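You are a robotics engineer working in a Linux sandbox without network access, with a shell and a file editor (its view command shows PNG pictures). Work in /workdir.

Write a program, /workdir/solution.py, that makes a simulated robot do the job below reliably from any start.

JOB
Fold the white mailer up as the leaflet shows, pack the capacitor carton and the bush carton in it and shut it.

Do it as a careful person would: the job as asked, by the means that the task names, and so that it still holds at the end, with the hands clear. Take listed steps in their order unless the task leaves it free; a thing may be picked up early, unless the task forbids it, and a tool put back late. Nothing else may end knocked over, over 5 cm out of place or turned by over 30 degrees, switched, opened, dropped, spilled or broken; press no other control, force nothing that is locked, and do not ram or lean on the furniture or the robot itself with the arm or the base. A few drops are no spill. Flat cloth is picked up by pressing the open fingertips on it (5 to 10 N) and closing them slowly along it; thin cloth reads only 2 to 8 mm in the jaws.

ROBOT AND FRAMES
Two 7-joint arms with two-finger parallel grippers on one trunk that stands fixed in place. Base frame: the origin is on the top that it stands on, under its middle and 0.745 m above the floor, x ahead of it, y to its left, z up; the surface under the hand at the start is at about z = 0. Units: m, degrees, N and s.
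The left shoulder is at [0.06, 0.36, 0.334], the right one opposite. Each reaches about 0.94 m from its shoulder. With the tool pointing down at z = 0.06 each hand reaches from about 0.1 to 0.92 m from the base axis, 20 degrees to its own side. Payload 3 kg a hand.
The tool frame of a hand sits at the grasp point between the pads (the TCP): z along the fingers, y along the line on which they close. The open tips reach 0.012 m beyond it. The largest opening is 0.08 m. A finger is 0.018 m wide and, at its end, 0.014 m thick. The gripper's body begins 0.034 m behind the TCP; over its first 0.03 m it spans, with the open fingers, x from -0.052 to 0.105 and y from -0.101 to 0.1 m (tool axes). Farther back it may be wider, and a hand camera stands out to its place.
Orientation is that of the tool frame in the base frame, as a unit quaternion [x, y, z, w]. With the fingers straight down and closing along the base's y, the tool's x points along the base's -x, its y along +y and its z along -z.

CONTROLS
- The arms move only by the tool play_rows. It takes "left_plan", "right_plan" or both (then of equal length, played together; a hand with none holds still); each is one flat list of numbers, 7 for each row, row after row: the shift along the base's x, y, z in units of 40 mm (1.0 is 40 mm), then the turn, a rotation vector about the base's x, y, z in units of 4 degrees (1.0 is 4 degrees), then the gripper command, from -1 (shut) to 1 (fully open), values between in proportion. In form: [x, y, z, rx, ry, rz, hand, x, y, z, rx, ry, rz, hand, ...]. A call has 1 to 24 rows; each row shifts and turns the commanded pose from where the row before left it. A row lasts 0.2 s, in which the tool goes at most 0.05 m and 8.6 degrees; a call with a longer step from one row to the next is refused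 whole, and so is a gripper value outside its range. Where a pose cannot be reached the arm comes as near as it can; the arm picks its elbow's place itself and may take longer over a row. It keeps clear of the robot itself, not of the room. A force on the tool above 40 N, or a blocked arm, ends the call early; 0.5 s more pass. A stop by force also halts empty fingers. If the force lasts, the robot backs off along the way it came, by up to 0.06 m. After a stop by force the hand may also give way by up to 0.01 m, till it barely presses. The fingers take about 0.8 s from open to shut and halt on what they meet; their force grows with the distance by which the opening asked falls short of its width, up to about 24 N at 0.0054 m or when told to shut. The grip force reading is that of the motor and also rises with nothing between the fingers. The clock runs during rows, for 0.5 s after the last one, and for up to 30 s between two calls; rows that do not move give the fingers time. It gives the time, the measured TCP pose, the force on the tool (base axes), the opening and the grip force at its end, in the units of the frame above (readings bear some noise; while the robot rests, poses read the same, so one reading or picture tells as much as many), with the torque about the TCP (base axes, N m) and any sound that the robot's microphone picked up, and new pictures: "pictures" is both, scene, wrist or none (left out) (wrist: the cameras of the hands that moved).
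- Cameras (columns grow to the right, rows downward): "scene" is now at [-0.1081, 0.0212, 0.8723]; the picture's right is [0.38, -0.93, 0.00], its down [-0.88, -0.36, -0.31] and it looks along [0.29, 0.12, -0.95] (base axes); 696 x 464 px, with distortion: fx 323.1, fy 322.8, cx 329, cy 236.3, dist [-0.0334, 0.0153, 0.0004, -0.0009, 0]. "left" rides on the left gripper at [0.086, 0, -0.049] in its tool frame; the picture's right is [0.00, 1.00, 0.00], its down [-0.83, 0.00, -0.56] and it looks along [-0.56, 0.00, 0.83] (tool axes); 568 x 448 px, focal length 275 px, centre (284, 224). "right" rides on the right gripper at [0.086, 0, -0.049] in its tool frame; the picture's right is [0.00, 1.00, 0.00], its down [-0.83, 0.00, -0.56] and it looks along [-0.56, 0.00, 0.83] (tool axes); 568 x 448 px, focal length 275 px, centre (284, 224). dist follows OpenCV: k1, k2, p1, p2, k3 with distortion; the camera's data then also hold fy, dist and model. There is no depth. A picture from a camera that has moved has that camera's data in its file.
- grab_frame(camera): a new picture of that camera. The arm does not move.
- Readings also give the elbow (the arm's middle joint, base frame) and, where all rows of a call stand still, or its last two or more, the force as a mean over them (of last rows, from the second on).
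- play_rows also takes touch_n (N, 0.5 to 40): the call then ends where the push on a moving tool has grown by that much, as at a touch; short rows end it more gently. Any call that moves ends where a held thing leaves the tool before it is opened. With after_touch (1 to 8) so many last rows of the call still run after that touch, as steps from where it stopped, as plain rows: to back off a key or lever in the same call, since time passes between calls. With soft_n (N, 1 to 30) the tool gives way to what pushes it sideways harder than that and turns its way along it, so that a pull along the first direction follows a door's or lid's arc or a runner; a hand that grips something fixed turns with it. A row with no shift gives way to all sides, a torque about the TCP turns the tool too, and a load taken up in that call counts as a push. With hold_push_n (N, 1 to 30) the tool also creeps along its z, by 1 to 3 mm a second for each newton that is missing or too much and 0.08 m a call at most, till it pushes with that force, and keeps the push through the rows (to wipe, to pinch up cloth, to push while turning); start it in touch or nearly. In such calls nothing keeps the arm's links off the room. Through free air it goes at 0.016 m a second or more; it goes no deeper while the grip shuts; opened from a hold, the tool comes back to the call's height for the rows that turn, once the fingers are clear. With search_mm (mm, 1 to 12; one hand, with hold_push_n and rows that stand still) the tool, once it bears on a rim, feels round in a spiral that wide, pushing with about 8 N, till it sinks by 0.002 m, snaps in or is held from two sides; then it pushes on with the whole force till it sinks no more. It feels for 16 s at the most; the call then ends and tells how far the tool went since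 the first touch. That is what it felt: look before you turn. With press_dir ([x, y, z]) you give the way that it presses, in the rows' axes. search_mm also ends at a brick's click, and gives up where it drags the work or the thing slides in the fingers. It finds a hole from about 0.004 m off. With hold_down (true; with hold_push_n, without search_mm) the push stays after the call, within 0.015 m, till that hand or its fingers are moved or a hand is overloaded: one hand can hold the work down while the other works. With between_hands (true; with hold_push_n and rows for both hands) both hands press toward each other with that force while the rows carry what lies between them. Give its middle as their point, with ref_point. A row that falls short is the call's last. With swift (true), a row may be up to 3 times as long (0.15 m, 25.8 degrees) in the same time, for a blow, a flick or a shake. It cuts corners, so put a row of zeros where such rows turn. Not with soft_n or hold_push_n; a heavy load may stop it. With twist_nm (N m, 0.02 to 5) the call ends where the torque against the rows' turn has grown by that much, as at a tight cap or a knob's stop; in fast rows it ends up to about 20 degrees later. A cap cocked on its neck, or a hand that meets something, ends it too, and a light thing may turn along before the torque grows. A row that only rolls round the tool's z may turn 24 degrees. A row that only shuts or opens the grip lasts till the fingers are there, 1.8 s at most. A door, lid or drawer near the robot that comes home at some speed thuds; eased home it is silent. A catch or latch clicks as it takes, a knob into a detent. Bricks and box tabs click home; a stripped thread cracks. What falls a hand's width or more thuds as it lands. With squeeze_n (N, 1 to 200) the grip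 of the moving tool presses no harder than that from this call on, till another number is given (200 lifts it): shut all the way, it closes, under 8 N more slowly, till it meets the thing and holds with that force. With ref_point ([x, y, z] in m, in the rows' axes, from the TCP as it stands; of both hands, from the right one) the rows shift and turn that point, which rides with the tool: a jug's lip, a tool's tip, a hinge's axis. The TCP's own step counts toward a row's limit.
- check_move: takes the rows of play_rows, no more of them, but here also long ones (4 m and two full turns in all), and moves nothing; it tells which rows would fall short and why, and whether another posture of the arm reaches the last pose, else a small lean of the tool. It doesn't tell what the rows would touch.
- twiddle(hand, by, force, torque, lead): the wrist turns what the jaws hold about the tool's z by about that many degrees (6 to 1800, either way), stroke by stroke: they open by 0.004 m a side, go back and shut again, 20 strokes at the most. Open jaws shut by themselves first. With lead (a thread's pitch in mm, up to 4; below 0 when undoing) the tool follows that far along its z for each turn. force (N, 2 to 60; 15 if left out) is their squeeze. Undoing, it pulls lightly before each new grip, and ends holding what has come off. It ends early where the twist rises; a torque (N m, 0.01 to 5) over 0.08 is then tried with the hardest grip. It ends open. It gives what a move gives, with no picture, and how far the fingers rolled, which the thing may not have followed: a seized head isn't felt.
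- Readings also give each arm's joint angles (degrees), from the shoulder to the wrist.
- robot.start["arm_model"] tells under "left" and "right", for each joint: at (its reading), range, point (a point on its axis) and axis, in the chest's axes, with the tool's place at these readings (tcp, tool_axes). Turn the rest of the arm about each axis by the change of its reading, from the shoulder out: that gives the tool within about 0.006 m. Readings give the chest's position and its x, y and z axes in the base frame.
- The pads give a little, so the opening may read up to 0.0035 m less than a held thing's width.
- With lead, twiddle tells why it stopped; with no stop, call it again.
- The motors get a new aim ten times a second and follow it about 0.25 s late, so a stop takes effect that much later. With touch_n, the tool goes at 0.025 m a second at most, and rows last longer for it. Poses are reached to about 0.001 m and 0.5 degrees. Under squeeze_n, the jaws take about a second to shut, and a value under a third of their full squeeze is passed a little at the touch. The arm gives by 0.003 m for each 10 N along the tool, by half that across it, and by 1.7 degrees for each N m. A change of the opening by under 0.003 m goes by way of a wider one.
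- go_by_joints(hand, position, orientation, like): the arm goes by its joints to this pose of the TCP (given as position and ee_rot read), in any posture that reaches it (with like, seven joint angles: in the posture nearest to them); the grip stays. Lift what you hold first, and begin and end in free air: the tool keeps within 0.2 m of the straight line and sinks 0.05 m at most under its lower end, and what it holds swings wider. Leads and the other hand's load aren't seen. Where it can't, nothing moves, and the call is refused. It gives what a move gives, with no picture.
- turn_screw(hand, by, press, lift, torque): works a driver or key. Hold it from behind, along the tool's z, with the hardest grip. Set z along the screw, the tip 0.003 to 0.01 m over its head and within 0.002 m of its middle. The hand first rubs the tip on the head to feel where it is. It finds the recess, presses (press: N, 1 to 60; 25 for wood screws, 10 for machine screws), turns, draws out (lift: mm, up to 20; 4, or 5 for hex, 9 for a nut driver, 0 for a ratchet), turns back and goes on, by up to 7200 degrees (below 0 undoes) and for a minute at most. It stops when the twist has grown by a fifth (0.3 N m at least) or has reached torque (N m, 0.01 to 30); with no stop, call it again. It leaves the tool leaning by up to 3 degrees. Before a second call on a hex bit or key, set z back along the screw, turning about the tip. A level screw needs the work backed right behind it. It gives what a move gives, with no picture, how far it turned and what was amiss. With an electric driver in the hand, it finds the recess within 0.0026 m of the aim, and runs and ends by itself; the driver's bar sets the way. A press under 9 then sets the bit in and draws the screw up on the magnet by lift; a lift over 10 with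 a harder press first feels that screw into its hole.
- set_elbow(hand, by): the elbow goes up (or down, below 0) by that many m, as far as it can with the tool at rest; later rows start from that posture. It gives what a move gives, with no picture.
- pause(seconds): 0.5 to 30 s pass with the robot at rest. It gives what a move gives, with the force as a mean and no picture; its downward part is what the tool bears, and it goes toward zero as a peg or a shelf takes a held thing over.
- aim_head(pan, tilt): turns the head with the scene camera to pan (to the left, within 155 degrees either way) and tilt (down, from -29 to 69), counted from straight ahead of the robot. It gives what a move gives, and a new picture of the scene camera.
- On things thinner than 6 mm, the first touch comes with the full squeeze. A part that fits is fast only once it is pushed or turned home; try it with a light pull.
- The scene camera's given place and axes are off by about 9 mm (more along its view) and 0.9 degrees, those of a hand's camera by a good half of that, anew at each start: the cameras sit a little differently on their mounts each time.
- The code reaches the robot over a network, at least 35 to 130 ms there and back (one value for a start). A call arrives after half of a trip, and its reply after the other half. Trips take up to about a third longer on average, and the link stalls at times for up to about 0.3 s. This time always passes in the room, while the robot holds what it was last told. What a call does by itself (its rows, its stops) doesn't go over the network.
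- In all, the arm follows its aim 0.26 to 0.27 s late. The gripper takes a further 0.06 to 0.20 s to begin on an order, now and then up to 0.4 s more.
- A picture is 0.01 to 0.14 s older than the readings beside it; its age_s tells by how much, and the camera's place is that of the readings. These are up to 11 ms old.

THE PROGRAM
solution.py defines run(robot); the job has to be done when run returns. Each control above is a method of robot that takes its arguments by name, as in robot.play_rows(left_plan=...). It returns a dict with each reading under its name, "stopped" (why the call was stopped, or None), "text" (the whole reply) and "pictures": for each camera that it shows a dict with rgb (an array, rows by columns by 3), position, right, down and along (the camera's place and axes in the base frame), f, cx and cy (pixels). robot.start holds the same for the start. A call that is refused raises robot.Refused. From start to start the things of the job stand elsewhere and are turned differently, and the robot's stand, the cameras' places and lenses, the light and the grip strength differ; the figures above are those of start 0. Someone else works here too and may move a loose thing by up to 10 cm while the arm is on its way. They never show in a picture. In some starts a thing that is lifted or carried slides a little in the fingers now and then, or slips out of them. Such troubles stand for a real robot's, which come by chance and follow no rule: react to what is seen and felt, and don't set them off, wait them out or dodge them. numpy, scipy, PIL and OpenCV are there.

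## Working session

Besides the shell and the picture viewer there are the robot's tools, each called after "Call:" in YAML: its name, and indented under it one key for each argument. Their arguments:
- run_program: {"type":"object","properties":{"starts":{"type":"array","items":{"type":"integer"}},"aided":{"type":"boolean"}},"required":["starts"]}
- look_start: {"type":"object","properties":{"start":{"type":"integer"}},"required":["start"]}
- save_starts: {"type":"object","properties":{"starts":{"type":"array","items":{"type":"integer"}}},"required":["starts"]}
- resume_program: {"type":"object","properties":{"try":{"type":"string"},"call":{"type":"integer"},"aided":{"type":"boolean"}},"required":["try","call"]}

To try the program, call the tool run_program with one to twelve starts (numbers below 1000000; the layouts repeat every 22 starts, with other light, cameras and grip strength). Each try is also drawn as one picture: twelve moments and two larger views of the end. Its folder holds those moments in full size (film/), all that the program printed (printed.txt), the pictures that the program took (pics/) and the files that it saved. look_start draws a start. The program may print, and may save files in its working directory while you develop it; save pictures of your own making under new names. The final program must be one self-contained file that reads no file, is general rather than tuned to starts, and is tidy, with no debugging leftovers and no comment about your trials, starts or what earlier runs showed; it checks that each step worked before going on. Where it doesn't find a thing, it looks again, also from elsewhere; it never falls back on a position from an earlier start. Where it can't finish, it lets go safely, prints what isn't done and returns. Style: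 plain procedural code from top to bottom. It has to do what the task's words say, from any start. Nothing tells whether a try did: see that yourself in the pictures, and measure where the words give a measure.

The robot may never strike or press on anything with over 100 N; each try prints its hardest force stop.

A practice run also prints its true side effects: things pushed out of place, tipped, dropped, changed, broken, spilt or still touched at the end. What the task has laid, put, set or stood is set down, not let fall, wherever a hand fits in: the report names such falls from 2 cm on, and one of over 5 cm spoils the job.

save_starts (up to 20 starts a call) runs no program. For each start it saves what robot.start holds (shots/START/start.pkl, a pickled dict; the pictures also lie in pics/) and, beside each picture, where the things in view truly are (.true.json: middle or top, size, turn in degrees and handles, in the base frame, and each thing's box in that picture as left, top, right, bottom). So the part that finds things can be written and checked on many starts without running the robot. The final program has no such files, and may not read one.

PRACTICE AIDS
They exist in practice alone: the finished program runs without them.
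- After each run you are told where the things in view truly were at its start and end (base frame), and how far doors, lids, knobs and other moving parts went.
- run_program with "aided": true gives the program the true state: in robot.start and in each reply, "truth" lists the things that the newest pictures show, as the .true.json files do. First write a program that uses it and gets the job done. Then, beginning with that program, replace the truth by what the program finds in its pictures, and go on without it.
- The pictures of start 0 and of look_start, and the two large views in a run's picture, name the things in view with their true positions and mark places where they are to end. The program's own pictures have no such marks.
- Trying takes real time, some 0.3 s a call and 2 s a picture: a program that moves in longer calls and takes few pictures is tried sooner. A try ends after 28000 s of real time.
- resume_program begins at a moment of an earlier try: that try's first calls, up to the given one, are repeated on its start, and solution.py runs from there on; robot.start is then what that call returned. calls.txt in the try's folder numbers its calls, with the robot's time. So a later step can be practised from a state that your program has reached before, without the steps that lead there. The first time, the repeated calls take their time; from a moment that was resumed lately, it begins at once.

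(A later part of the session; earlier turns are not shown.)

```bash
cd /workdir && cat src/a_motion.py
```

```text
"""Fold the flat mailer, pack the two cartons in it and shut it.

Lengths are in mm and angles in degrees.
A hand's pose is [x, y, z, heading, lean_x, lean_y, gap]: the point between the fingertips'
ends, the side that the camera is on, the way that the wrist leans, and the jaws' opening.
The mailer's frame lies under the middle of its floor, with x toward the front wall.
A side is 1 for the mailer's left and -1 for its right; the hand of that side does the work
on it while the other hand holds the front wall.
"""
from functools import partial
from types import SimpleNamespace

import cv2
import numpy as np
from scipy.spatial.transform import Rotation

HAND = {1: 'left', -1: 'right'}
SIDE = {'left': 1, 'right': -1}
SHOULDER = {'left': np.array([60., 360.]), 'right': np.array([60., -360.])}
PARK = {'left': [235, 115, 330, 75, 0, 0, 80], 'right': [300, -580, 330, -135, 0, 0, 80]}
WATCH = {'left': [255, 45, 230, 75, 0, 0, 80], 'right': [310, -160, 230, -55, 0, 0, 80]}
ASIDE = [370, -310, 240, -120, 0, 0, 80]    # the right hand, between those two
ALOFT = [500, -440, 450, -135, 0, 0, 80]    # the right hand, with its arm well off the table
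TRIES = 3
TIP = 12.3      # from the TCP to the fingertips' ends
FINGER = 14     # thickness of a fingertip
CARTONS = {'capacitor carton': (62, 40, 18), 'bush carton': (55, 36, 17)}

# robot, its last reading, each hand's commanded pose, and what is known of the things
now = SimpleNamespace()


class Trouble(Exception):
    """A step did not go as planned."""


# ---------------------------------------------------------------- poses

def sind(angle):
    return np.sin(np.radians(angle))


def cosd(angle):
    return np.cos(np.radians(angle))


def wrap(angle, period=360):
    return (angle + period / 2) % period - period / 2


def bearing(vector):
    return np.degrees(np.arctan2(vector[1], vector[0]))


def rotation(vector):
    return Rotation.from_rotvec(vector, degrees=True).as_matrix()


def spin(angle):
    return rotation([0, 0, angle])


def tool_axes(pose):
    return rotation([-pose[5], pose[4], 0]) @ spin(pose[3]) @ np.diag([1., -1, -1])


def tcp(pose):
    """The TCP of a pose, in m."""
    return (np.asarray(pose[:3]) - tool_axes(pose)[:, 2] * TIP) / 1000


def pose_of(point, axes, near, gap):
    """The pose with these tool axes whose heading is the nearest to `near`."""
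    up = -axes[:, 2]
    level = np.hypot(up[0], up[1])
    lean = up[:2] / max(level, 1e-9) * bearing([up[2], level])
    heading = bearing(rotation([lean[1], -lean[0], 0]) @ axes[:, 0])
    return np.r_[point, near + wrap(heading - near), lean, gap]


def changed(pose, **parts):
    pose = np.array(pose, float)
    for name, value in parts.items():
        pose[['x', 'y', 'z', 'heading', 'lean_x', 'lean_y', 'gap'].index(name)] = value
    return pose


def raised(pose, by):
    return changed(pose, z=pose[2] + by)


def at(x, y, z, heading=0, lean_x=0, lean_y=0, gap=0, side=1, finger=0, by=(0, 0, 0)):
    """The pose that puts a point of the hand at a place in the mailer's frame.

    That point lies `by` (tool axes) from the middle between the fingertips, or from the pad of
    a finger (1 or -1 along the tool's y). With side -1 everything is mirrored.
    """
    turn = spin(now.box[2])
    pose = np.r_[turn @ [x, side * y, z] + [*now.box[:2], 0], side * heading + now.box[2],
                 turn[:2, :2] @ [lean_x, side * lean_y], gap]
    pose[:3] -= tool_axes(pose) @ [by[0], side * (by[1] + finger * gap / 2), by[2]]
    return pose


def in_box(pose):
    """A pose in the mailer's frame."""
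    turn = spin(-now.box[2])
    return np.r_[turn @ np.subtract(pose[:3], [*now.box[:2], 0]), pose[3] - now.box[2],
                 turn[:2, :2] @ pose[4:6], pose[6]]


def measured(hand, near=None):
    axes = Rotation.from_quat(now.reading[hand + '_ee_rot']).as_matrix()
    point = np.array(now.reading[hand + '_position']) * 1000 + axes[:, 2] * TIP
    return pose_of(point, axes, now.aim[hand][3] if near is None else near, opening(hand))


def opening(hand):
    return now.reading[hand + '_width'] * 1000


def force(hand):
    """The force on a hand, in the mailer's axes."""
    felt = now.reading.get(hand + '_mean force', now.reading[hand + '_ft_force'])
    return spin(-now.box[2]) @ felt


# ---------------------------------------------------------------- the arms' postures

def chain(hand, joints):
    """The TCP (m), the tool's axes, and a point and the axis of each joint."""
    model = now.arms[hand]
    points, axes = np.array(model['point']), np.array(model['axis'])
    turn, shift = np.eye(3), np.array(now.reading['chest position'], float)
    for i, step in enumerate(rotation(axes * np.subtract(joints, model['at'])[:, None])):
        point = points[i].copy()
        points[i], axes[i] = turn @ point + shift, turn @ axes[i]
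        turn = turn @ step
        shift = points[i] - turn @ point
    return turn @ model['tcp'] + shift, turn @ np.array(model['tool_axes']).T, points, axes


def jacobian(tip, points, axes):
    return np.vstack([np.cross(axes, tip - points).T, .3 * axes.T])


def pose_error(pose, tip, axes):
    turn = Rotation.from_matrix(tool_axes(pose) @ axes.T).as_rotvec()
    return np.degrees(np.r_[tcp(pose) - tip, .3 * turn])


def nearest_posture(hand, pose, joints, count=7):
    """The joint angles nearest to these that reach the pose; only the first `count` move."""
    joints = np.array(joints, float)
    for _ in range(30):
        tip, turn, points, axes = chain(hand, joints)
        error = pose_error(pose, tip, turn)
        if np.linalg.norm(error) < .01:
            break
        step = np.linalg.lstsq(jacobian(tip, points, axes)[:, :count], error, rcond=1e-3)[0]
        joints[:count] += step * min(1, 12 / np.abs(step).max())
    return joints


def posture(hand, pose, swing=0):
    """Joint angles for a pose with the elbow up and the forearm rolled by about `swing`."""
    side, unit = SIDE[hand], np.eye(7)
    base = -side * bearing(pose[:2] - SHOULDER[hand])
    joints = np.array([base, 10, 0, 140, swing, 30, side * pose[3] - 180 + base - swing])
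    signs = np.array([-side, 1, -side])
    for _ in range(40):
        tip, turn, points, axes = chain(hand, joints)
        axes[:3], points[:3] = np.eye(3), points[1]     # the shoulder as one ball joint
        weights = np.array([1, 2.5, 12 * (joints[3] > 172), 6 * (joints[5] < -29)])
        wishes = np.array([unit[4], axes[3, 1] * unit[0] - axes[3, 0] * unit[1], unit[3], unit[5]])
        misses = [swing - joints[4], -np.degrees(axes[3, 2]), 172 - joints[3], -29 - joints[5]]
        step = np.linalg.lstsq(
            np.vstack([3000 * jacobian(tip, points, axes), wishes * weights[:, None], .7 * unit]),
            np.r_[3000 * pose_error(pose, tip, turn), misses * weights, np.zeros(7)],
            rcond=None)[0]
        step *= min(1, 12 / np.abs(step).max())
        shoulder = (Rotation.from_rotvec(step[:3], degrees=True)
                    * Rotation.from_euler('ZYZ', joints[:3] * signs, degrees=True))
        a, b, c = shoulder.as_euler('ZYZ', degrees=True) * signs
        joints = np.r_[(a, b, c) if abs(c) < 90 else (wrap(a + 180), -b, wrap(c + 180)),
                       joints[3:] + step[3:]]
        if np.abs(step).max() < .1:
            break
    return joints


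def posture_with_roll(hand, pose, roll):
    """Joint angles for a pose with the last joint at `roll`, which sets the wrist's place."""
    joints = posture(hand, pose)
    for angle in np.linspace(joints[6], roll, 8)[1:]:
        joints = nearest_posture(hand, pose, np.r_[joints[:6], angle], 6)
    return joints


# ---------------------------------------------------------------- moving

def plan(start, poses):
    """The flat list of rows that leads from one pose through the others."""
    rows = []
    for pose in poses:
        turn = Rotation.from_matrix(tool_axes(pose) @ tool_axes(start).T).as_rotvec(degrees=True)
        rows += [*(tcp(pose) - tcp(start)) / .04, *turn / 4, np.clip(pose[6] / 40 - 1, -1, 1)]
        start = pose
    return [float(value) for value in rows]


def note(reply, hands):
    """Take over the readings after a move. Returns why it stopped or fell short, if it did."""
    now.reading = reply
    debug_reply(reply)  #D
    why = reply['stopped'] or ('out of reach' if 'out of reach' in reply['text'] else '')
    for hand in SIDE if reply['stopped'] else hands:
        error = measured(hand) - now.aim[hand]
        if why:
            now.aim[hand][:6] += error[:6]
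        elif np.linalg.norm(error[:3]) > 5 + np.linalg.norm(force(hand)) / 1.5:
            now.aim[hand][:3] += error[:3]
    return why


def play(paths, rest=0, holding=False, **options):
    """Move each hand through its poses, one row for each, and then rest for so many rows."""
    count = max(map(len, paths.values())) + rest
    paths = {hand: list(path) + [path[-1]] * (count - len(path)) for hand, path in paths.items()}
    size = int(np.ceil(count / np.ceil(count / 24)))
    first = 0
    while first < count:
        parts = {hand: path[first:first + size] for hand, path in paths.items()}
        try:
            reply = now.robot.play_rows(
                **{hand + '_plan': plan(now.aim[hand], part) for hand, part in parts.items()},
                **options)
        except now.robot.Refused as refusal:
            raise Trouble(f'a move was refused: {refusal}')
        for hand, part in parts.items():
            now.aim[hand] = np.array(part[-1], float)
        why = note(reply, paths)
        if why and (holding or 'left the tool' not in why):
            raise Trouble(why)
        if why:     # card that only brushed the fingers has left them: go on from there
            distances = sum(np.linalg.norm((part - measured(hand))[:, :6], axis=1)
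                            for hand, part in parts.items())
            first += int(distances.argmin())
        else:
            first += size


def go(hand, *way, step=30, turn=7, **options):
    """Move a hand along straight lines through these poses, `step` mm a row at the most."""
    start, path = now.aim[hand], []
    for pose in np.array(way, float):
        angle = np.linalg.norm((pose - start)[3:6])
        distance = np.linalg.norm(tcp(pose) - tcp(start)) * 1000
        count = int(max(1, np.ceil(distance / step - 1e-6), np.ceil(angle / turn)))
        path += list(np.linspace(start, pose, count + 1)[1:])
        start = pose
    play({hand: path}, **options)


def set_gap(hand, gap, **options):
    go(hand, changed(now.aim[hand], gap=gap), rest=3, **options)


def wait(seconds):
    now.reading = now.robot.pause(seconds=seconds)


def reachable(hand, *way):
    rows = plan(now.aim[hand], np.array(way, float))
    text = now.robot.check_move(**{hand + '_plan': rows})['text']
    open('texts.txt', 'a').write(f'CHECK {np.round(way[-1])} {text}\n====\n')  #D
    return 'short by' not in text


def by_joints(hand, pose, joints):
    reply = now.robot.go_by_joints(
        hand=hand, position=tcp(pose).tolist(), like=joints.tolist(),
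        orientation=Rotation.from_matrix(tool_axes(pose)).as_quat().tolist())
    now.aim[hand][:6] = pose[:6]
    why = note(reply, [hand])
    if why:
        raise Trouble(why)


def hop(hand, pose, joints, stride=30):
    """Go to a pose and a posture in hops so short that the hand keeps to the straight line."""
    if abs(pose[6] - now.aim[hand][6]) > 1:
        go(hand, changed(now.aim[hand], gap=pose[6]))
    start = np.array(now.reading[hand + '_joint angles'])
    count = int(np.abs(joints - start).max() / stride) + 2
    try:
        for via, like in zip(np.linspace(now.aim[hand], pose, count)[1:],
                             np.linspace(start, joints, count)[1:]):
            by_joints(hand, via, nearest_posture(hand, via, like))
    except now.robot.Refused:
        print('   hop refused', hand, np.round(via), np.round(like), str(__import__('sys').exc_info()[1])[:110])  #D
        go(hand, pose)


def glide(hand, *way, swing=0):
    """Move through free air, arriving at each pose in a well-defined posture."""
    for pose in np.array(way, float):
        hop(hand, pose, posture(hand, pose, swing))


def settle(hand, swing=0):
    glide(hand, now.aim[hand], swing=swing)


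def carry(goal, *hands, lift=0, holding=True):
    """Move the hands as one with the mailer, so that it comes to the goal (x, y, turn)."""
    held = {hand: in_box(now.aim[hand]) for hand in hands}
    change = goal - now.box
    count = int(max(np.hypot(*change[:2]) / 12, abs(change[2]) / 4, abs(lift) / 8)) + 1
    paths = {hand: [] for hand in hands}
    for i, now.box in enumerate(np.linspace(now.box, goal, count + 1)[1:], 1):
        for hand in hands:
            paths[hand].append(raised(at(*held[hand]), lift * i / count))
    play(paths, rest=1, holding=holding)
```

```bash
cd /workdir && cat src/c_steps.py
```

```text
# ---------------------------------------------------------------- holding and letting go

def check(condition, complaint):
    if not condition:
        raise Trouble(complaint)


def clamp(hand):
    """Shut the jaws and make sure that they hold one layer of card."""
    set_gap(hand, 0, squeeze_n=200)
    check(1.2 < opening(hand) < 5.5, f'the {hand} hand did not get hold of the card')


def rise(hand):
    """Lift a hand clear of the mailer and take it to where it watches from."""
    pose = now.aim[hand]
    go(hand, changed(pose, z=max(pose[2], 75)))
    glide(hand, changed(pose, z=230, lean_x=0, lean_y=0), WATCH[hand])


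def front_grip(side, high, gap=0, above=0):
    """The pose in which the other hand holds the front wall while this side is worked on."""
    angle, y, height, lean = (84, -42, 45, 0) if high else (86, -66, 24, -5)
    height = above or height
    return at(52.5 + height * cosd(angle), y, 1.5 + height * sind(angle), -90, 90 - angle, lean,
              gap, side)


def hold(side, station, high=False):
    """Have the front wall in the hand opposite this side, and the mailer at the station."""
    hand, grip = HAND[-side], partial(front_grip, side, high)
    if now.holder != (side, high):
        let_go()
        look(hand)
        glide(hand, grip(50, 130) + np.r_[spin(now.box[2]) @ [25, 0, 0], 0, 0, 0, 0],
              grip(50, 68), swing=-10 if high else -30)
        go(hand, grip(36 if high else 48), step=5, touch_n=12)
        clamp(hand)
        now.holder = side, high
    carry(station, hand)
    show(hand, 'held')  #D


def let_go():
    if now.holder:
        side, high = now.holder
        now.holder = None
        set_gap(HAND[-side], 36)
        go(HAND[-side], front_grip(side, high, 36, 72))
        glide(HAND[-side], at(70, -45, 150, -80, gap=36, side=side), WATCH[HAND[-side]])


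def retreat():
    """Let go of everything and lift both hands clear, the working hand first."""
    hands = sorted(SIDE, key=lambda hand: -now.aim[hand][2])
    now.holder = None
    for hand in hands * 2:
        try:
            if now.aim[hand][2] < 225:
                set_gap(hand, min(80, opening(hand) + 20))
                rise(hand)
        except Trouble as trouble:
            print(f'While drawing back the {hand} hand: {trouble}')


# ---------------------------------------------------------------- getting ready

def park():
    """Take both hands to where they hide nothing and look down on the table beside the robot."""
    glide('right', changed(now.aim['right'], z=330), PARK['right'])
    if now.aim['left'][1] < 50:
        glide('left', [370, -60, 300, 80, 0, 0, 80])
    glide('left', PARK['left'])


def slot_grip(side, facing, z, gap):
    """The pose with the edges of both fingertips in the two slots of one side."""
    pose = at(0, 81 * side, z, 90 * facing, 0, -35 * facing, gap, by=(-9, 0, 0))
    return changed(pose, heading=wrap(pose[3] - 80) + 80)


def way_to_work_place():
    """Places that take the flat blank to where it is folded, without sweeping farther ahead."""
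    x, y, turn = now.box
    corners = np.vstack([panel.corners for panel in PANELS.values()])
    ahead = lambda angle: (corners @ spin(angle)[0, :2]).max()
    limit = max(385, x + ahead(turn))
    way = [np.array([min(np.clip(x, 192, 215), limit - ahead(angle)), -112, angle])
           for angle in np.linspace(turn, 0, int(abs(turn) / 15) + 2)]
    return list(np.linspace(now.box, way[0], int(abs(y + 112) / 50) + 2)[1:-1]) + way


def best_slot_grip(way):
    """The grip that takes the blank the farthest along its way, and how many places that is."""
    start, best = now.box, (0, None)
    for side, facing in ((1, 1), (-1, 1), (1, -1), (-1, -1)):
        poses = [slot_grip(side, facing, 90, 41), slot_grip(side, facing, 0, 41)]
        held = in_box(poses[-1])
        for now.box in way:
            poses.append(at(*held))
        now.box = start
        for count in range(len(way), best[0], -1):
            part = poses[:count + 2]
            wrists = [pose[0] - 220 * tool_axes(pose)[0, 2] for pose in part]
            if max(wrists) < 425 and reachable('left', *part):
                best = count, (side, facing)
                break
    return best


def nudge_blank():
    """Turn the blank by pushing at the edge of its tuck flap, to bring its slots within reach."""
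    way = np.sign(now.box[2])
    edge = partial(at, -228, -94 * way, lean_x=4)
    heading = wrap(now.box[2] - 130, 180) + 130
    glide('left', changed(edge(60), heading=heading))
    go('left', changed(edge(7), heading=heading))
    go('left', changed(edge(.8), heading=heading), step=1.5)
    carry(now.box - [0, 0, 40 * way], 'left', holding=False)


def place_blank():
    """Slide the flat blank, held by the web between two slots, to where it is folded."""
    for _ in range(5):
        look('left', np.r_[now.box[:2] + [80, 30], 130, 45, 0, 0, 80])
        now.box[2] = wrap(now.box[2] - 70) + 70
        way = way_to_work_place()
        if np.all(np.abs(way[-1] - now.box) < [6, 8, 3]):
            return
        count, grip = best_slot_grip(way)
        print('   slot', grip, count, len(way))  #D
        if grip:
            go('left', slot_grip(*grip, 90, 41))
            look('left', now.aim['left'], still=True)
            go('left', slot_grip(*grip, 7, 41), step=20)
            go('left', slot_grip(*grip, -.5, 41), step=1.5, rest=1)
            set_gap('left', 0, squeeze_n=200)
            show('left', 'slot')  #D
            check(27 < opening('left') < 36, 'the fingertips missed the slots')
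            go('left', raised(now.aim['left'], .8))
            try:
                for place in way[:count]:
                    carry(place, 'left')
            except Trouble as trouble:
                check('out of reach' in str(trouble), trouble)
            set_gap('left', 41)
        else:
            nudge_blank()
        go('left', raised(now.aim['left'], 8), step=3)
        go('left', raised(now.aim['left'], 70))
    raise Trouble('the blank does not come to its place')


# ---------------------------------------------------------------- front and back wall

CORNER = (-9, -FINGER, 0)   # the rear outer corner of the shut fingertips


def press_down(pose):
    """Pin the blank to the table with the right hand's fingertips."""
    go('right', changed(pose, z=9))
    go('right', changed(pose, z=-5.5), step=1.2, rest=2)
    show('right', 'press')  #D
    check(force('right')[2] > 8, 'the right hand does not bear on the blank')


def pin_floor():
    """Bring the right hand down on the back of the floor."""
    look('left')
    glide('left', PARK['left'])
    glide('right', [330, -90, 170, -180, 0, 0, 80])
    go('right', [250, -100, 100, -180, 0, 0, 80], at(-38, 22, 50, -180, 4, gap=80))
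    press_down(at(-38, 22, 0, -180, 4, gap=80))
    glide('left', WATCH['left'], [310, -10, 190, 70, 0, 0, 80])
    look_from_front(still=True)


def look_from_front(expected=None, still=False):
    """Look with the left hand, its wrist turned away from the right one."""
    glide('left', at(135, 50, 110, 0, 0, 8, 80), swing=-24)
    look('left', now.aim['left'], expected, still)


def raise_front():
    """Lift the front wall by its edge, then bend it far over so that it stays up."""
    def on_edge(angle, radius, z=-.3):
        return at(52.5 + radius * cosd(angle), 50, z + radius * sind(angle), 0, angle / 9, 13,
                  by=CORNER)

    def on_face(angle, off):
        return at(52.5 + 48 * cosd(angle) + off * sind(angle), 80,
                  1.5 + 48 * sind(angle) - off * cosd(angle),
                  np.interp(angle, [45, 130], [55, 20]),
                  np.interp(angle, [45, 75, 130], [22, 32, 41]), 6, by=CORNER)

    if now.fold['front'] < 15:
        place_blank()
    pin_floor()
    if now.fold['front'] < 25:
        go('left', on_edge(0, 62.5, 70), on_edge(0, 62.5, 6))
        go('left', on_edge(0, 62.5, .2), step=1.2, rest=1)
        go('left', on_edge(0, 52.5, .2), step=1.2, rest=1)
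        show('left', 'push')  #D
        go('left', *[on_edge(angle, 52.5) for angle in range(5, 71, 5)])
        show('left', 'lifted')  #D
        go('left', on_edge(70, 73.5), step=5)
    outside = partial(at, 111, 80, heading=55, lean_x=17, lean_y=6, by=CORNER)
    glide('left', outside(60), swing=25)
    go('left', outside(24))
    go('left', on_face(45, 9.5), on_face(60, 7.5), on_face(75, 6.5), on_face(90, 5.5), step=7)
    go('left', on_face(105, 2.5), on_face(120, 2.5), on_face(130, 2.5), step=7)
    show('left', 'over')  #D
    wait(25)
    go('left', on_face(105, 2.5), on_face(80, 6.5), outside(70), step=10)
    look_from_front({'front': 73})
    check(now.fold['front'] > 60, 'the front wall does not stay up')


def crease_back():
    """Pin the back wall and tip the floor up, so that the lid then stands off the table."""
    def on_wall(angle, radius, above=0):
        return at(-52.5 + radius * cosd(angle), 60, .7 + radius * sind(angle) + above, 0,
                  np.interp(angle, [10, 47], [0, 24]), 7, by=CORNER)

    if now.aim['right'][2] > 0:
        pin_floor()
    go('right', raised(now.aim['right'], 14), step=4)
    press_down(at(-66, 20, 0, -180, 4, gap=80))
    look_from_front(still=True)
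    go('left', on_wall(0, 138, 30), on_wall(0, 138, 4))
    go('left', on_wall(0, 110), step=4)
    go('left', on_wall(0, 102), step=1.2, rest=1)
    show('left', 'push')  #D
    go('left', *[on_wall(angle, np.interp(angle, [20, 47], [102, 105]))
                 for angle in np.linspace(2.5, 47, 19)], rest=1)
    show('left', 'tipped')  #D
    go('left', on_wall(35, 106), on_wall(22, 106), on_wall(18, 116), step=10)
    go('left', changed(now.aim['left'], z=80), at(95, 110, 130, 35))
    glide('left', WATCH['left'])
    # The right hand slides forward over the floor, which lays it flat, and pushes the mailer on.
    go('right', changed(now.aim['right'], z=5.5), step=3)
    go('right', at(30, 0, 5.5, -180, gap=80), step=10)
    go('right', at(42.5, 0, 5.5, -180, gap=80), step=3)
    carry([294, -106, 0], 'right', holding=False)
    go('right', at(20, 0, 5.5, -180, gap=80), at(10, -126, 14, -160, gap=80))
    settle('right', -60)
    look('left', expected={'back': 15})
    check(now.fold['back'] > 8, 'the lid still lies flat')


def wing_grip(angle, gap=0):
    """The pose that holds the lid by its left wing, with the back wall at this angle."""
    pose = at(-52.5, 114, 138.5, 90, 0, 20, gap, finger=-1, by=(0, 0, -22))
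    hinge, turn = at(-52.5, 0, 1.5)[:3], rotation(spin(now.box[2]) @ [0, angle - 90, 0])
    return pose_of(hinge + turn @ (pose[:3] - hinge), turn @ tool_axes(pose), pose[3], gap)


def raise_back():
    """Swing the lid up by its wing, grip it, and bend the back wall far over with it."""
    def on_wing(angle, heading, lean_x, lean_y, y=125.5, depth=14, off=0):
        radius = 133 + (125.5 - y) * .35
        return at(-52.5 - radius * cosd(angle), y, 1.5 + radius * sind(angle), heading, lean_x,
                  lean_y, 80, finger=-1, by=(0, off, -depth))

    if now.aim['right'][2] > 20:
        look('left')
        glide('right', at(28, -124, 90, -160, gap=80), at(10, -126, 14, -160, gap=80), swing=-60)
    press_down(at(28, -124, 0, -160, -3.8, -1.4, 80))
    look('left', still=True)
    glide('left', at(-104, 106, 150, 15, gap=80))
    go('left', on_wing(14, 12, -4, 18.5, depth=-30, off=15),
       on_wing(14, 12, -4, 18.5, depth=18, off=10))
    go('left', on_wing(14, 16, -4, 18.5, depth=18, off=1), on_wing(23, 20, -4, 19, depth=15),
       on_wing(32, 25, -4.5, 19, depth=12), on_wing(34, 45, -5, 19), on_wing(36, 68, -5, 19),
       on_wing(40, 68, -6, 19, 105), step=10)
    go('left', *[on_wing(*row) for row in np.vstack([
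        np.linspace([40, 68, -6, 20, 105, 14], [75, 85, -6, 20, 108, 18], 8),
        np.linspace([79, 86, -4, 20, 109, 19], [92, 90, 2, 20, 114, 22], 4)])], step=14, rest=1)
    go('left', *[wing_grip(92, gap) for gap in range(70, -1, -10)])
    show('left', 'wing')  #D
    clamp('left')

    go('right', changed(now.aim['right'], z=12), step=5)
    go('right', at(30, -128, 20, -160, gap=80))
    settle('right', -15)
    go('right', at(34, -130, 45, -165, gap=80), at(40, -135, 72, -170, gap=80),
       at(55, -160, 100, -175, gap=80), [375, -320, 170, -180, 0, 0, 80])

    # Lifted, the floor hangs from the back wall; set down on its front edge, it folds the crease.
    carry([220, -134, -8], 'left', lift=70)
    settle('left', 40)
    go('left', raised(wing_grip(105), 55), raised(wing_grip(115), 35), raised(wing_grip(125), 15),
       wing_grip(135), step=12, holding=True)
    show('left', 'over')  #D
    wait(25)
    go('left', wing_grip(120), wing_grip(105), wing_grip(94), step=15, holding=True)
    carry(SIDE_STATION[1], 'left')
    set_gap('left', 80)
    go('left', at(-45, 142, 120, 90, gap=80), at(10, 135, 150, 75, gap=80))
    glide('right', WATCH['right'])
    look('left', expected={'back': 75})
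    check(now.fold['back'] > 60, 'the back wall does not stay up')


# ---------------------------------------------------------------- ears and side walls

SIDE_STATION = {1: [248, -98, 4], -1: [198, 32, 16]}


def fold_ears(side):
    """Bend both ears of a side far in, so that they stay nearly square."""
    hand = HAND[side]
    pad = partial(at, side=side, finger=-1)
    back = partial(at, side=side, finger=1, by=(0, FINGER, 0))
    hold(side, SIDE_STATION[side])
    go(HAND[-side], changed(now.aim[HAND[-side]], z=front_grip(side, False)[2] - 1.5))
    look(hand)

    glide(hand, back(74, 117, 80, -7, -4, 0, 16), back(74, 117, 30, -7, -4, 0, 16))
    go(hand, back(51, 119, 27, -5, -2, 0, 40),
       *[back(x, y, 27, gap=80) for x, y in ((28, 105), (18, 81), (22, 61), (33, 56))],
       step=8, rest=1)
    show(hand, 'front ear')  #D
    go(hand, *[back(18, y, z, gap=80) for y, z in ((65, 27), (93, 27), (118, 50), (123, 80))])

    # The outer finger reaches under the wing and fetches the back ear forward ...
    glide(hand, pad(-50, 150, 75, 60, 10, 10, 80), pad(-82, 146, 27, 60, 12, 20, 80),
          pad(-82, 120, 27, 60, 12, 20, 80), swing=28)
    go(hand, pad(-66, 121, 27, 60, 12, 20, 80), pad(-45, 121, 27, 45, 14, 14, 80),
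       pad(-27, 108, 27, 25, 14, 12, 60), pad(-21, 88, 27, 5, 12, 12, 36), step=10, rest=1)
    show(hand, 'back ear 1')  #D
    go(hand, pad(-17, 100, 27, 5, 12, 10, 36), pad(-14, 116, 32, 5, 12, 8, 36),
       pad(-14, 125, 64, 5, 12, 4, 36), pad(-22, 152, 64, 8, 16, 0, 6), step=15)
    # ... and the back of the inner finger pushes it on toward the back wall.
    glide(hand, back(-26, 134, 28, 8, 16, 0, 6), swing=10)
    go(hand, back(-24, 116, 28, 8, 16, 0, 12), back(-14, 100, 28, 8, 16, 0, 40),
       back(-12, 84, 28, 8, 16, 0, 70), back(-14, 66, 28, 8, 20, 0, 80),
       back(-22, 55, 28, 8, 20, 0, 80), back(-32, 49, 28, 8, 22, 0, 80), step=8, rest=1)
    show(hand, 'back ear 2')  #D
    go(hand, back(-22, 60, 28, 8, 20, 0, 80), back(-16, 76, 28, 8, 16, 0, 70),
       back(-14, 100, 28, 8, 14, 0, 50), back(-5, 120, 70, 8, 8, 0, 30), step=15)
< truncated lines 344-412 >
...')  #D
    thickness = opening(hand)
    go(hand, push(53, 20), rest=3)
    go(hand, push(53, 85))
    if propped:
        carry([175, -25, 0], holder, hand)
        carry([230, -45, 0], holder, hand)
    glide(hand, at(15, 105, 150, 20, gap=36, side=side))
    look(hand, expected={('outer', side): 90, ('top', side): 78, ('inner', side): 101,
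                         ('front ear', side): 89, ('back ear', side): 89, 'back': 83})
    check(5 < thickness < 13 and now.fold['inner', side] > 85, 'the tabs did not catch')
    now.latched.add(('inner', side))


# ---------------------------------------------------------------- cartons

PACK_STATION = [240, -55, -50]
SPOTS = {1: [(187, 187), (112, 195), (170, 250), (235, 175)],
         -1: [(290, -610), (220, -670), (345, -555)]}


def carton_grip(place, heading, lean, gap, above=0):
    """The pose that holds a carton lying at this place, or stands back from it by so much."""
    way = np.array([cosd(heading), sind(heading)])
    return np.r_[place[:2] + above * sind(lean) * way, 8 + above, heading, lean * way, gap]


def approach(place, gap=80):
    """Take the right hand to where it looks at this place and can work its way down from."""
    if place[1] > 0:
        if now.aim['left'][0] < 400:
            glide('left', [430, 260, 330, 90, 0, 0, 80])
        if now.aim['right'][1] < 100:
            glide('right', [350, 110, 230, -50, 0, 0, gap])
        glide('right', [max(place[0] + 25, 200), place[1] - 35, 150, -50, 0, 0, gap])
    else:
        way = place[:2] - SHOULDER['right']
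        spot = SHOULDER['right'] + way * max(1, 325 / np.linalg.norm(way))
        if now.aim['right'][1] > -330 > spot[1]:
            glide('right', ASIDE)
        glide('right', [*spot, 150, bearing(way) - 90, 0, 0, gap])


def carton_grips(name):
    """Ways to take a carton, as (heading, lean, width), with the plainest first."""
    carton, grips = now.cartons[name], []
    others = [other for key, other in now.cartons.items() if key != name]
    for quarter in range(4):
        heading = now.aim['right'][3] + wrap(carton.place[2] + 90 * quarter - now.aim['right'][3])
        width = carton.size[1 - quarter % 2]
        fingers = [carton.place[:2] + way * (width / 2 + 18) * spin(heading)[:2, 1]
                   for way in (1, -1)]
        blocked = any(np.all(np.abs((finger - other.place[:2]) @ spin(other.place[2])[:2, :2])
                             < np.array(other.size[:2]) / 2 + 12)
                      for finger in fingers for other in others)
        cost = 100 * blocked + 8 * (quarter % 2) + abs(heading - now.aim['right'][3]) / 30
        grips += [(cost + abs(lean) + 3 * abs(skew), heading + skew, lean, width)
                  for lean in (0, 12, -15, 22, 30, -30) for skew in (0, -9, 9)]
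    return [grip[1:] for grip in sorted(grips)]


def choose_grip(name):
    """Look at a carton from close by and find a grip on it that the right arm can reach."""
    find_carton(name)
    for heading, lean, width in carton_grips(name):
        grip = partial(carton_grip, now.cartons[name].place, heading, lean, min(80, width + 24))
        if reachable('right', grip(60), grip(0)):
            return heading, lean, width
    raise Trouble(f'the {name} is out of reach')


def pick_up(name, heading, lean, width):
    gap = min(80, width + 24)
    before = now.cartons[name].place
    go('right', carton_grip(before, heading, lean, gap, 60))
    check(spot_carton(name, 'right'), f'the {name} is no longer there')
    place = now.cartons[name].place
    check(np.linalg.norm((place - before)[:2]) < 20, f'the {name} has been moved')
    heading += wrap(place[2] - before[2], 90)
    go('right', carton_grip(place, heading, lean, gap, now.cartons[name].size[2] + 2))
    go('right', carton_grip(place, heading, lean, gap), step=5, touch_n=8)
    set_gap('right', 0, squeeze_n=14)
    show('right', f'gripped {heading:.0f} {lean}')  #D
    check(abs(opening('right') - width) < 5, f'the {name} is not in the jaws')
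    go('right', carton_grip(place, heading, lean, 0, 30), holding=True)


def set_aside(name, width):
    """Set the held carton down on a free spot where it is out of the way and easy to take."""
    pose = now.aim['right']
    others = [other.place[:2] for key, other in now.cartons.items() if key != name]
    room = lambda spot: min([72] + [np.linalg.norm(other - spot) for other in others])
    spot = np.array(max(SPOTS[1 if pose[1] > 0 else -1], key=room))
    lean = pose[4] * cosd(pose[3]) + pose[5] * sind(pose[3])
    easy = bearing(spot - SHOULDER['right']) - 120 + 90 * (width > now.cartons[name].size[1])
    heading = pose[3] + np.clip(wrap(easy - pose[3], 180), -45, 45)
    grip = partial(carton_grip, spot, heading, lean)
    away = np.r_[pose[:2] + 2 * pose[4:6], pose[2:]]
    go('right', away, raised(grip(0), 30), raised(grip(0), 6), step=15, holding=True)
    go('right', raised(grip(0), 1), step=2)
    set_gap('right', min(80, width + 16))
    go('right', grip(min(80, width + 16), 70))
    now.cartons[name].place[:2] = spot


def ready_carton(name):
    """Have a carton lie clear of the mailer where an upright hand can take it by its width."""
    for _ in range(4):
        heading, lean, width = choose_grip(name)
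        carton = now.cartons[name]
        in_the_way = not now.latched and -420 < carton.place[1] < 172
        if lean == 0 and width == carton.size[1] and not in_the_way:
            return heading, lean, width
        pick_up(name, heading, lean, width)
        set_aside(name, width)
    raise Trouble(f'the {name} cannot be laid ready')


def clear_table():
    """Move the cartons that lie in the way, or that the standing lid would put out of reach."""
    names = [name for name in CARTONS if now.cartons[name].place[1] > -420]
    for name in sorted(names, key=lambda name: -now.cartons[name].place[0]):
        ready_carton(name)
    if names:
        glide('right', [330, 60, 230, -50, 0, 0, 80], raised(WATCH['right'], 80))
    glide('right', ALOFT)
    glide('left', PARK['left'])


def packed(name):
    """Whether a carton was last seen lying inside the mailer."""
    carton = now.cartons[name]
    x, y = spin(-now.box[2])[:2, :2] @ (carton.place[:2] - now.box[:2])
    return abs(x) < 40 and abs(y) < 66 and carton.size[2] < 50


def pack(name):
    """Set a carton down on the mailer's floor, beside the other one."""
    def lower(x, y, z, gap=0):
        pose = at(x, y, z, gap=gap)
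        hop('right', pose, posture_with_roll('right', pose, -55))
        check(gap or opening('right') > 10, f'the {name} has slipped out of the fingers')

    if now.holder or np.any(np.abs(now.box - PACK_STATION) > [20, 20, 12]):
        glide('right', ASIDE)
        if now.holder:
            carry([235, -45, -12], 'left')
        hold(-1, PACK_STATION, high=True)
        let_go()
    if now.aim['left'][2] < 300:
        glide('left', PARK['left'])
    look('right')
    if spot_carton(name, 'right') and packed(name):
        return
    pick_up(name, *ready_carton(name))
    if now.aim['right'][1] > 0:
        go('right', changed(now.aim['right'], z=90), holding=True)
        glide('right', at(-120, 195, 120), at(-10, 190, 120), at(25, 110, 115))
    else:
        go('right', changed(now.aim['right'], z=70), holding=True)
        glide('right', [375, -450, 90, -110, 0, 0, 0], [350, -220, 100, -60, 0, 0, 0])
    beside = [in_box(np.r_[now.cartons[other].place, 0, 0, 0, 0])[1]
              for other in CARTONS if other != name and packed(other)]
    y = -27 * np.sign(beside[0]) if beside else -27
    for x, z in ((20, 100), (6, 75), (6, 45), (6, 18)):
        lower(x, y, z)
    show('right', 'in')  #D
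    gap = opening('right') + 10
    set_gap('right', gap, squeeze_n=200)
    for x, z in ((6, 45), (6, 75), (30, 110)):
        lower(x, y, z, gap)
    now.cartons[name].place = np.r_[at(6, y, 0)[:2], now.box[2]]
    set_gap('right', 80)
    check(spot_carton(name, 'right') and packed(name), f'the {name} does not lie in the mailer')


# ---------------------------------------------------------------- the lid

def fold_wing(side):
    """Bend a wing of the lid flat against the lid, so that it stays turned in."""
    hand = HAND[side]
    outer, inner = partial(at, side=side, finger=-1), partial(at, side=side, finger=1)
    if not now.holder:
        glide('right', ASIDE)
    hold(side, [228, -32 - 50 * side, 0], high=True)
    look(hand)
    glide(hand, at(0, 150, 190, 70, 10, 0, 80, side), outer(-84, 118, 160, 85, 14, 0, 80),
          outer(-88, 118, 118, 85, 14, 0, 80))
    go(hand, outer(-52, 116, 118, 88, 16, 3, 80), outer(-36, 108, 118, 82, 20, 5, 80),
       outer(-26, 96, 118, 72, 22, 8, 60), outer(-22, 85, 118, 62, 22, 10, 50), step=10, rest=1)
    show(hand, 'wing 90')  #D
    go(hand, outer(-22, 108, 118, 55, 26, 8, 50), outer(8, 125, 130, 30, 30, 8, 50),
       outer(8, 138, 130, 5, 30, 8, 0), rest=3)
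    go(hand, inner(-46, 140, 112, 0, 32, 8, 0))
    go(hand, inner(-44, 118, 112, 0, 33, 8, 0), inner(-30, 90, 112, -5, 33, 10, 30),
       inner(-32, 70, 112, -5, 33, 13, 60), inner(-42, 54, 112, -5, 33, 15, 80),
       inner(-52, 48, 112, -5, 33, 15, 80), step=8, rest=1)
    show(hand, 'wing 170')  #D
    wait(3)
    go(hand, inner(-38, 56, 112, -5, 33, 15, 80), inner(-20, 80, 112, -5, 33, 10, 80),
       inner(-12, 100, 112, 0, 25, 5, 80), at(25, 130, 150, 10, 10, 0, 80, side), step=10)
    look(hand, expected={('wing', side): 99})
    carry([235, -30, 0], HAND[-side])
    check(now.fold['wing', side] > 85, 'the wing does not stay in')


def fold_tuck():
    """Grip the tuck flap and bend it forward, then push its edge down farther."""
    def gripped(angle, x, gap=0, length=18):
        return at(x + length * sind(angle), 40, 160.5 + length * cosd(angle), 90 + angle / 11,
                  angle, 10, gap)

    def on_edge(angle, ahead, above):
        lid = -6 - angle / 15
        return at(-58.7 + 101 * sind(lid) + 50.5 * sind(lid + angle) + ahead, 40,
                  60.2 + 101 * cosd(lid) + 50.5 * cosd(lid + angle) + above, 90,
                  np.interp(angle, [75, 110], [0, 15]), 0, 80, by=(0, 42, -46))

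    hold(1, [250, -30, 0], high=True)
    look('left')
    if now.fold['tuck'] < 15:
        glide('left', gripped(0, -68, 80, 70))
        go('left', gripped(0, -68, 80), step=12)
        go('left', gripped(-3, -64, 20), gripped(-3, -60))
        clamp('left')
        go('left', gripped(20, -62), gripped(45, -66), turn=4, rest=1)
        show('left', 'bent')  #D
        go('left', gripped(18, -60))
        set_gap('left', 80)
        go('left', gripped(0, -55, 80, 70))
        now.fold['tuck'] = 20
        glide('left', WATCH['left'])
    let_go()
    look('left')
    glide('left', on_edge(22, 15, 70))
    go('left', on_edge(22, 3, 8), step=15)
    go('left', *[on_edge(angle, 1, 0) for angle in np.linspace(25, 112, 12)], step=6, rest=1)
    show('left', 'pushed')  #D
    go('left', on_edge(70, 20, 5), on_edge(45, 25, 85))
    look('left', expected={'tuck': 55})
    check(now.fold['tuck'] > 30, 'the tuck flap does not stay bent')


def shut():
    """Crease the lid, back the mailer against the post's foot and steer the tuck flap in."""
    def rear(x, z, lean_x=18, lean_y=0):
        return at(x, 0, z, -45, lean_x, lean_y, 80, finger=-1, by=(-9, 0, 0))

    def flat(x, z, lean_x=12, lean_y=-15):
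        return at(x, -55, z, -45, lean_x, lean_y, 80, finger=1, by=(9, 0, 0))

    def on_lid(angle, radius, lean=20):
        return rear(-65 + radius * sind(angle), 64 + radius * cosd(angle), lean)

    glide('left', PARK['left'])
    hold(1, [170, 0, 0], high=True)
    let_go()
    look('right')
    glide('right', rear(60, 215, 15))
    go('right', rear(-68, 215, 15))
    go('right', rear(-64, 176, 15), on_lid(10, 104, 15), on_lid(30, 106), step=7, rest=1)
    show('right', 'lid 30')  #D
    go('right', on_lid(50, 109), on_lid(70, 112, 22), on_lid(86, 116, 25), step=7)
    show('right', 'creased')  #D
    wait(10)
    go('right', on_lid(65, 120), on_lid(45, 125), rear(42, 175), step=10)
    look('right', expected={'lid': 39, 'tuck': 58, 'back': 90})
    glide('right', rear(42, 175))
    go('right', rear(45, 125), rear(47, 106), step=5, rest=1)
    show('right', 'on')  #D
    carry([107, 0, 0], 'right', holding=False)
    show('right', 'foot')  #D
    go('right', rear(42, 92), rear(41, 80), rear(43, 70, 20, -4), step=4, rest=1)
    show('right', 'tucked')  #D
    go('right', flat(2, 72, 16, -12), flat(12, 68), flat(25, 61), step=3, turn=2)
    show('right', 'pressed')  #D
    wait(20)
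    go('right', flat(25, 100), at(120, -40, 150, -45, gap=80))
    look('right', expected={'lid': 90, 'tuck': 89, 'back': 90})
    check(now.fold['lid'] + now.fold['back'] > 172, 'the lid does not stay shut')


# ---------------------------------------------------------------- the job

def begin(robot):
    now.robot, now.arms = robot, robot.start['arm_model']
    now.reading = robot.pause(seconds=.5)
    now.aim = {}
    for hand, side in SIDE.items():
        joints = now.reading[hand + '_joint angles']
        now.aim[hand] = measured(hand, side * (180 - joints[0] - joints[2] + joints[4] + joints[6]))
    now.box = np.zeros(3)
    now.fold = dict.fromkeys(PANELS, 0.)
    now.mounts = {camera: np.zeros(6) for camera in ('scene', *SIDE)}
    now.cartons, now.latched, now.holder = {}, set(), None


def survey():
    park()
    find_mailer()
    for name in CARTONS:
        search_carton(name)


STEPS = [
    ('finding the things', survey),
    ('clearing the table', clear_table),
    ('measuring the left camera', calibrate, 'left'),
    ('placing the blank', place_blank),
    ('measuring the right camera', calibrate, 'right'),
    ('raising the front wall', raise_front),
    ('creasing the back wall', crease_back),
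    ('raising the back wall', raise_back),
    ('folding the left ears', fold_ears, 1),
    ('raising the left wall', raise_side, 1),
    ('rolling the left wall in', roll_side, 1),
    ('folding the right ears', fold_ears, -1),
    ('raising the right wall', raise_side, -1),
    ('rolling the right wall in', roll_side, -1),
    *[(f'packing the {name}', pack, name) for name in CARTONS],
    ('folding the right wing', fold_wing, -1),
    ('folding the left wing', fold_wing, 1),
    ('folding the tuck flap', fold_tuck),
    ('shutting the lid', shut),
]


def run(robot):
    begin(robot)
    for number, (title, step, *arguments) in enumerate(STEPS):
        for _ in range(TRIES):
            try:
                debug_step(number, title)  #D
                step(*arguments)
                break
            except Trouble as trouble:
                print(f'While {title}: {trouble}')
                debug_trouble()  #D
                retreat()
        else:
            print('Not done: ' + ', '.join(step[0] for step in STEPS[number:]))
            return
    print('The mailer is folded, packed and shut.')
```

```bash
cd /workdir && sed -n 342,414p src/c_steps.py; cat src/d_truth.py; cat src/b_model.py
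```

```text
    go(hand, back(-22, 60, 28, 8, 20, 0, 80), back(-16, 76, 28, 8, 16, 0, 70),
       back(-14, 100, 28, 8, 14, 0, 50), back(-5, 120, 70, 8, 8, 0, 30), step=15)
    glide(hand, at(15, 120, 150, 20, gap=30, side=side))
    ears = [('front ear', side), ('back ear', side)]
    look(hand, expected=dict.fromkeys(ears, 80))
    check(min(now.fold[ear] for ear in ears) > 65, 'an ear does not stay in')


def raise_side(side):
    """Curl the inner wall up by its edge, grip it, and pull the outer wall up with it."""
    def edge(y, z, gap=80, heading=-9, x=30):
        return at(x, y, z, heading, 1, 4.5, gap, side, finger=-1, by=(9, 0, 0))

    def gripped(angle, lean, gap=0):
        return at(27, 91 - angle / 30 + 59.5 * cosd(angle) + 48 * sind(lean),
                  1.5 + 59.5 * sind(angle) + 47 * cosd(lean), 0, 0, lean, gap, side)

    hand = HAND[side]
    hold(side, SIDE_STATION[side])
    look(hand)
    glide(hand, edge(190, 110), edge(200, 40), swing=-30)
    go(hand, edge(220, 15), edge(220, 6))
    go(hand, edge(220, -.5), step=1.2, rest=1)
    go(hand, edge(211, .3), step=1.5)
    show(hand, 'edge')  #D
    arc = [edge(88 + (123 - angle / 8) * cosd(angle), .6 + (123 - angle / 8) * sind(angle))
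           for angle in [0] * 6 + [.5, *range(1, 10), *range(10, 25, 2)]]
    play({hand: arc}, hold_push_n=5.5, press_dir=(spin(now.box[2]) @ [0, -side, 0]).tolist())
    now.aim[hand][:6] = measured(hand)[:6]
    show(hand, 'arc')  #D
    go(hand, edge(188, 54, 66, -6, 33), edge(174, 55, 50, -3, 36), edge(162, 53, 38, 0, 36),
       *[edge(155, 51, gap, 0, 36) for gap in (30, 20, 10, 0)], step=5)
    show(hand, 'curl')  #D
    clamp(hand)
    go(hand, *[gripped(angle, max(6 - .6 * angle, -14)) for angle in range(6, 61, 6)],
       gripped(70, -12), gripped(86, -8), rest=10, holding=True)
    show(hand, 'pulled')  #D
    go(hand, gripped(70, -6), gripped(60, 0), gripped(48, 4))
    set_gap(hand, 30)
    go(hand, changed(now.aim[hand], z=130))
    look(hand, expected={('outer', side): 40, ('top', side): 32, ('inner', side): 8})
    check(now.fold['outer', side] > 25, 'the side wall does not stay up')


def roll_side(side):
    """Roll the inner wall over the ears and pinch it home till its tabs catch in the slots."""
    def push(y, z, gap=36, x=-2, lean=0):
        return at(x, y, z, 3.5 * lean, 0, lean, gap, side, finger=1, by=(0, FINGER, 0))

    hand, holder = HAND[side], HAND[-side]
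    hold(side, SIDE_STATION[side])
    look(hand)
    glide(hand, push(175, 130, 4, 30, -6), push(175, 78, 4, 30, -6))
    go(hand, push(150, 80, 8, 23, -5), push(120, 92, 20, 12, -3), push(95, 100, 30, 3, -1),
       push(75, 100), push(62, 94, 44), step=10)
    show(hand, 'rolled')  #D
    go(hand, push(50, 76, 52), push(45, 60, 54), push(44, 50, 54), step=5, touch_n=20)
    go(hand, push(42, 44, 38), push(41, 26), step=6, rest=1)
    show(hand, 'astride')  #D
    propped = now.fold['back'] < 80 and ('inner', -side) not in now.latched
    if propped:     # the foot of the robot's post stands the back wall upright, ear and all
        go(holder, changed(now.aim[holder], lean_y=0))
        carry([175, -25, 0], holder, hand)
        carry([108, -18, 0], holder, hand)
        show(hand, 'propped')  #D
    go(hand, *[push(77 - gap, 22, gap) for gap in (31, 26, 21, 16)], rest=2)
    go(hand, push(61, 16, 16), step=2, rest=1)
    show(hand, 'near')  #D
    go(hand, push(66, 16, 11), rest=3)
    go(hand, push(71, 16, 0), rest=3, squeeze_n=200)
    show(hand, 'pinched')  #D
    thickness = opening(hand)
    go(hand, push(53, 20), rest=3)


def snap(camera, tag=''):
    r = now.robot.grab_frame(camera=camera); take_truth(r); save_view(r, camera, tag); return r
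def from_truth():
    now.box = true_box()
    for k, v in true_folds().items(): now.fold[k] = v
def look(hand, pose=None, expected=None, still=False):
    pose = np.array(WATCH[hand] if pose is None else pose, float)
    if np.abs(pose - now.aim[hand]).max() > 1: glide(hand, pose)
    now.fold.update(expected or {})
    before = now.box.copy(); snap(hand, expected); from_truth()
    check(not still or np.linalg.norm(now.box[:2] - before[:2]) < 15, 'the mailer has been moved')
def find_mailer(): snap('scene'); from_truth()
def calibrate(hand):
    side = SIDE[hand]
    if hand == 'right': glide('left', PARK['left']); glide('right', ASIDE)
    for x, y, heading in ((100, 0, 90), (100, 0, 0), (80, 120, 20)):
        look(hand, [*(now.box[:2] + [x, y]), 170, side * heading, 0, 0, 80])
    if hand == 'right': glide('right', ASIDE)
def spot_carton(name, camera):
    snap(camera, name); t = D.T.get(name)
    if not t: return False
    now.cartons[name] = SimpleNamespace(place=np.array([t['centre'][0]*1000, t['centre'][1]*1000, t['yaw']]), size=CARTONS[name]); return True
def search_carton(name):
    for c in ('scene', 'left', 'right'):
        if spot_carton(name, c) and name == 'bush carton': return
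def find_carton(name):
    approach(now.cartons[name].place); spot_carton(name, 'right')


# ---------------------------------------------------------------- the mailer's shape

def make_panels():
    """Each panel of the flat blank: what it hangs on, its hinge, and its corners (x, y)."""
    def panel(parent, hinge, axis, corners, side=1):
        return SimpleNamespace(parent=parent, hinge=np.array([hinge[0], side * hinge[1], 1.5]),
                               axis=np.array([side * axis[0], axis[1], 0]),
                               corners=np.array(corners, float) * [1, side])

    def both(half):
        return half + [(x, -y) for x, y in half[::-1]]

    def across(half):
        return half + [(-x, y) for x, y in half[::-1]]

    panels = {
        'floor': panel(None, (0, 0), (0, 0), both([(52.5, 88), (-52.5, 88)])),
        'front': panel('floor', (52.5, 0), (0, -1), both([(52.5, 85), (111, 85)])),
        'back': panel('floor', (-52.5, 0), (0, 1), both([(-52.5, 85), (-111.5, 85)])),
        'lid': panel('back', (-111.5, 0), (0, 1), both([(-111.5, 77), (-212.5, 77)])),
        'tuck': panel('lid', (-212.5, 0), (0, 1),
                      both([(-212.5, 72), (-241, 72), (-252, 69), (-260, 61), (-263, 50)])),
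    }
    ear = [(55.5, 85), (55.5, 129), (59, 132.5), (93, 132.5), (107.5, 108), (109, 85)]
    wing = [(-113.5, 77), (-117.5, 90), (-129, 105), (-141, 115), (-156, 125.5), (-187, 125.5),
            (-204, 77)]
    for side in (1, -1):
        flap = partial(panel, axis=(1, 0), side=side)
        panels['front ear', side] = flap('front', (0, 85), corners=ear)
        panels['back ear', side] = flap('back', (0, 85), corners=[(-x, y) for x, y in ear])
        panels['wing', side] = flap('lid', (0, 77), corners=wing)
        panels['outer', side] = flap('floor', (0, 88), corners=across([(53.6, 88), (53.6, 147.5)]))
        panels['top', side] = flap(('outer', side), (0, 147.5),
                                   corners=across([(50, 147.5), (50, 154)]))
        panels['inner', side] = flap(('top', side), (0, 154), corners=across(
            [(49.5, 154), (47, 209.5), (36.5, 209.5), (36.5, 212.5), (18.5, 212.5), (18.5, 209.5)]))
    return panels


PANELS = make_panels()
```

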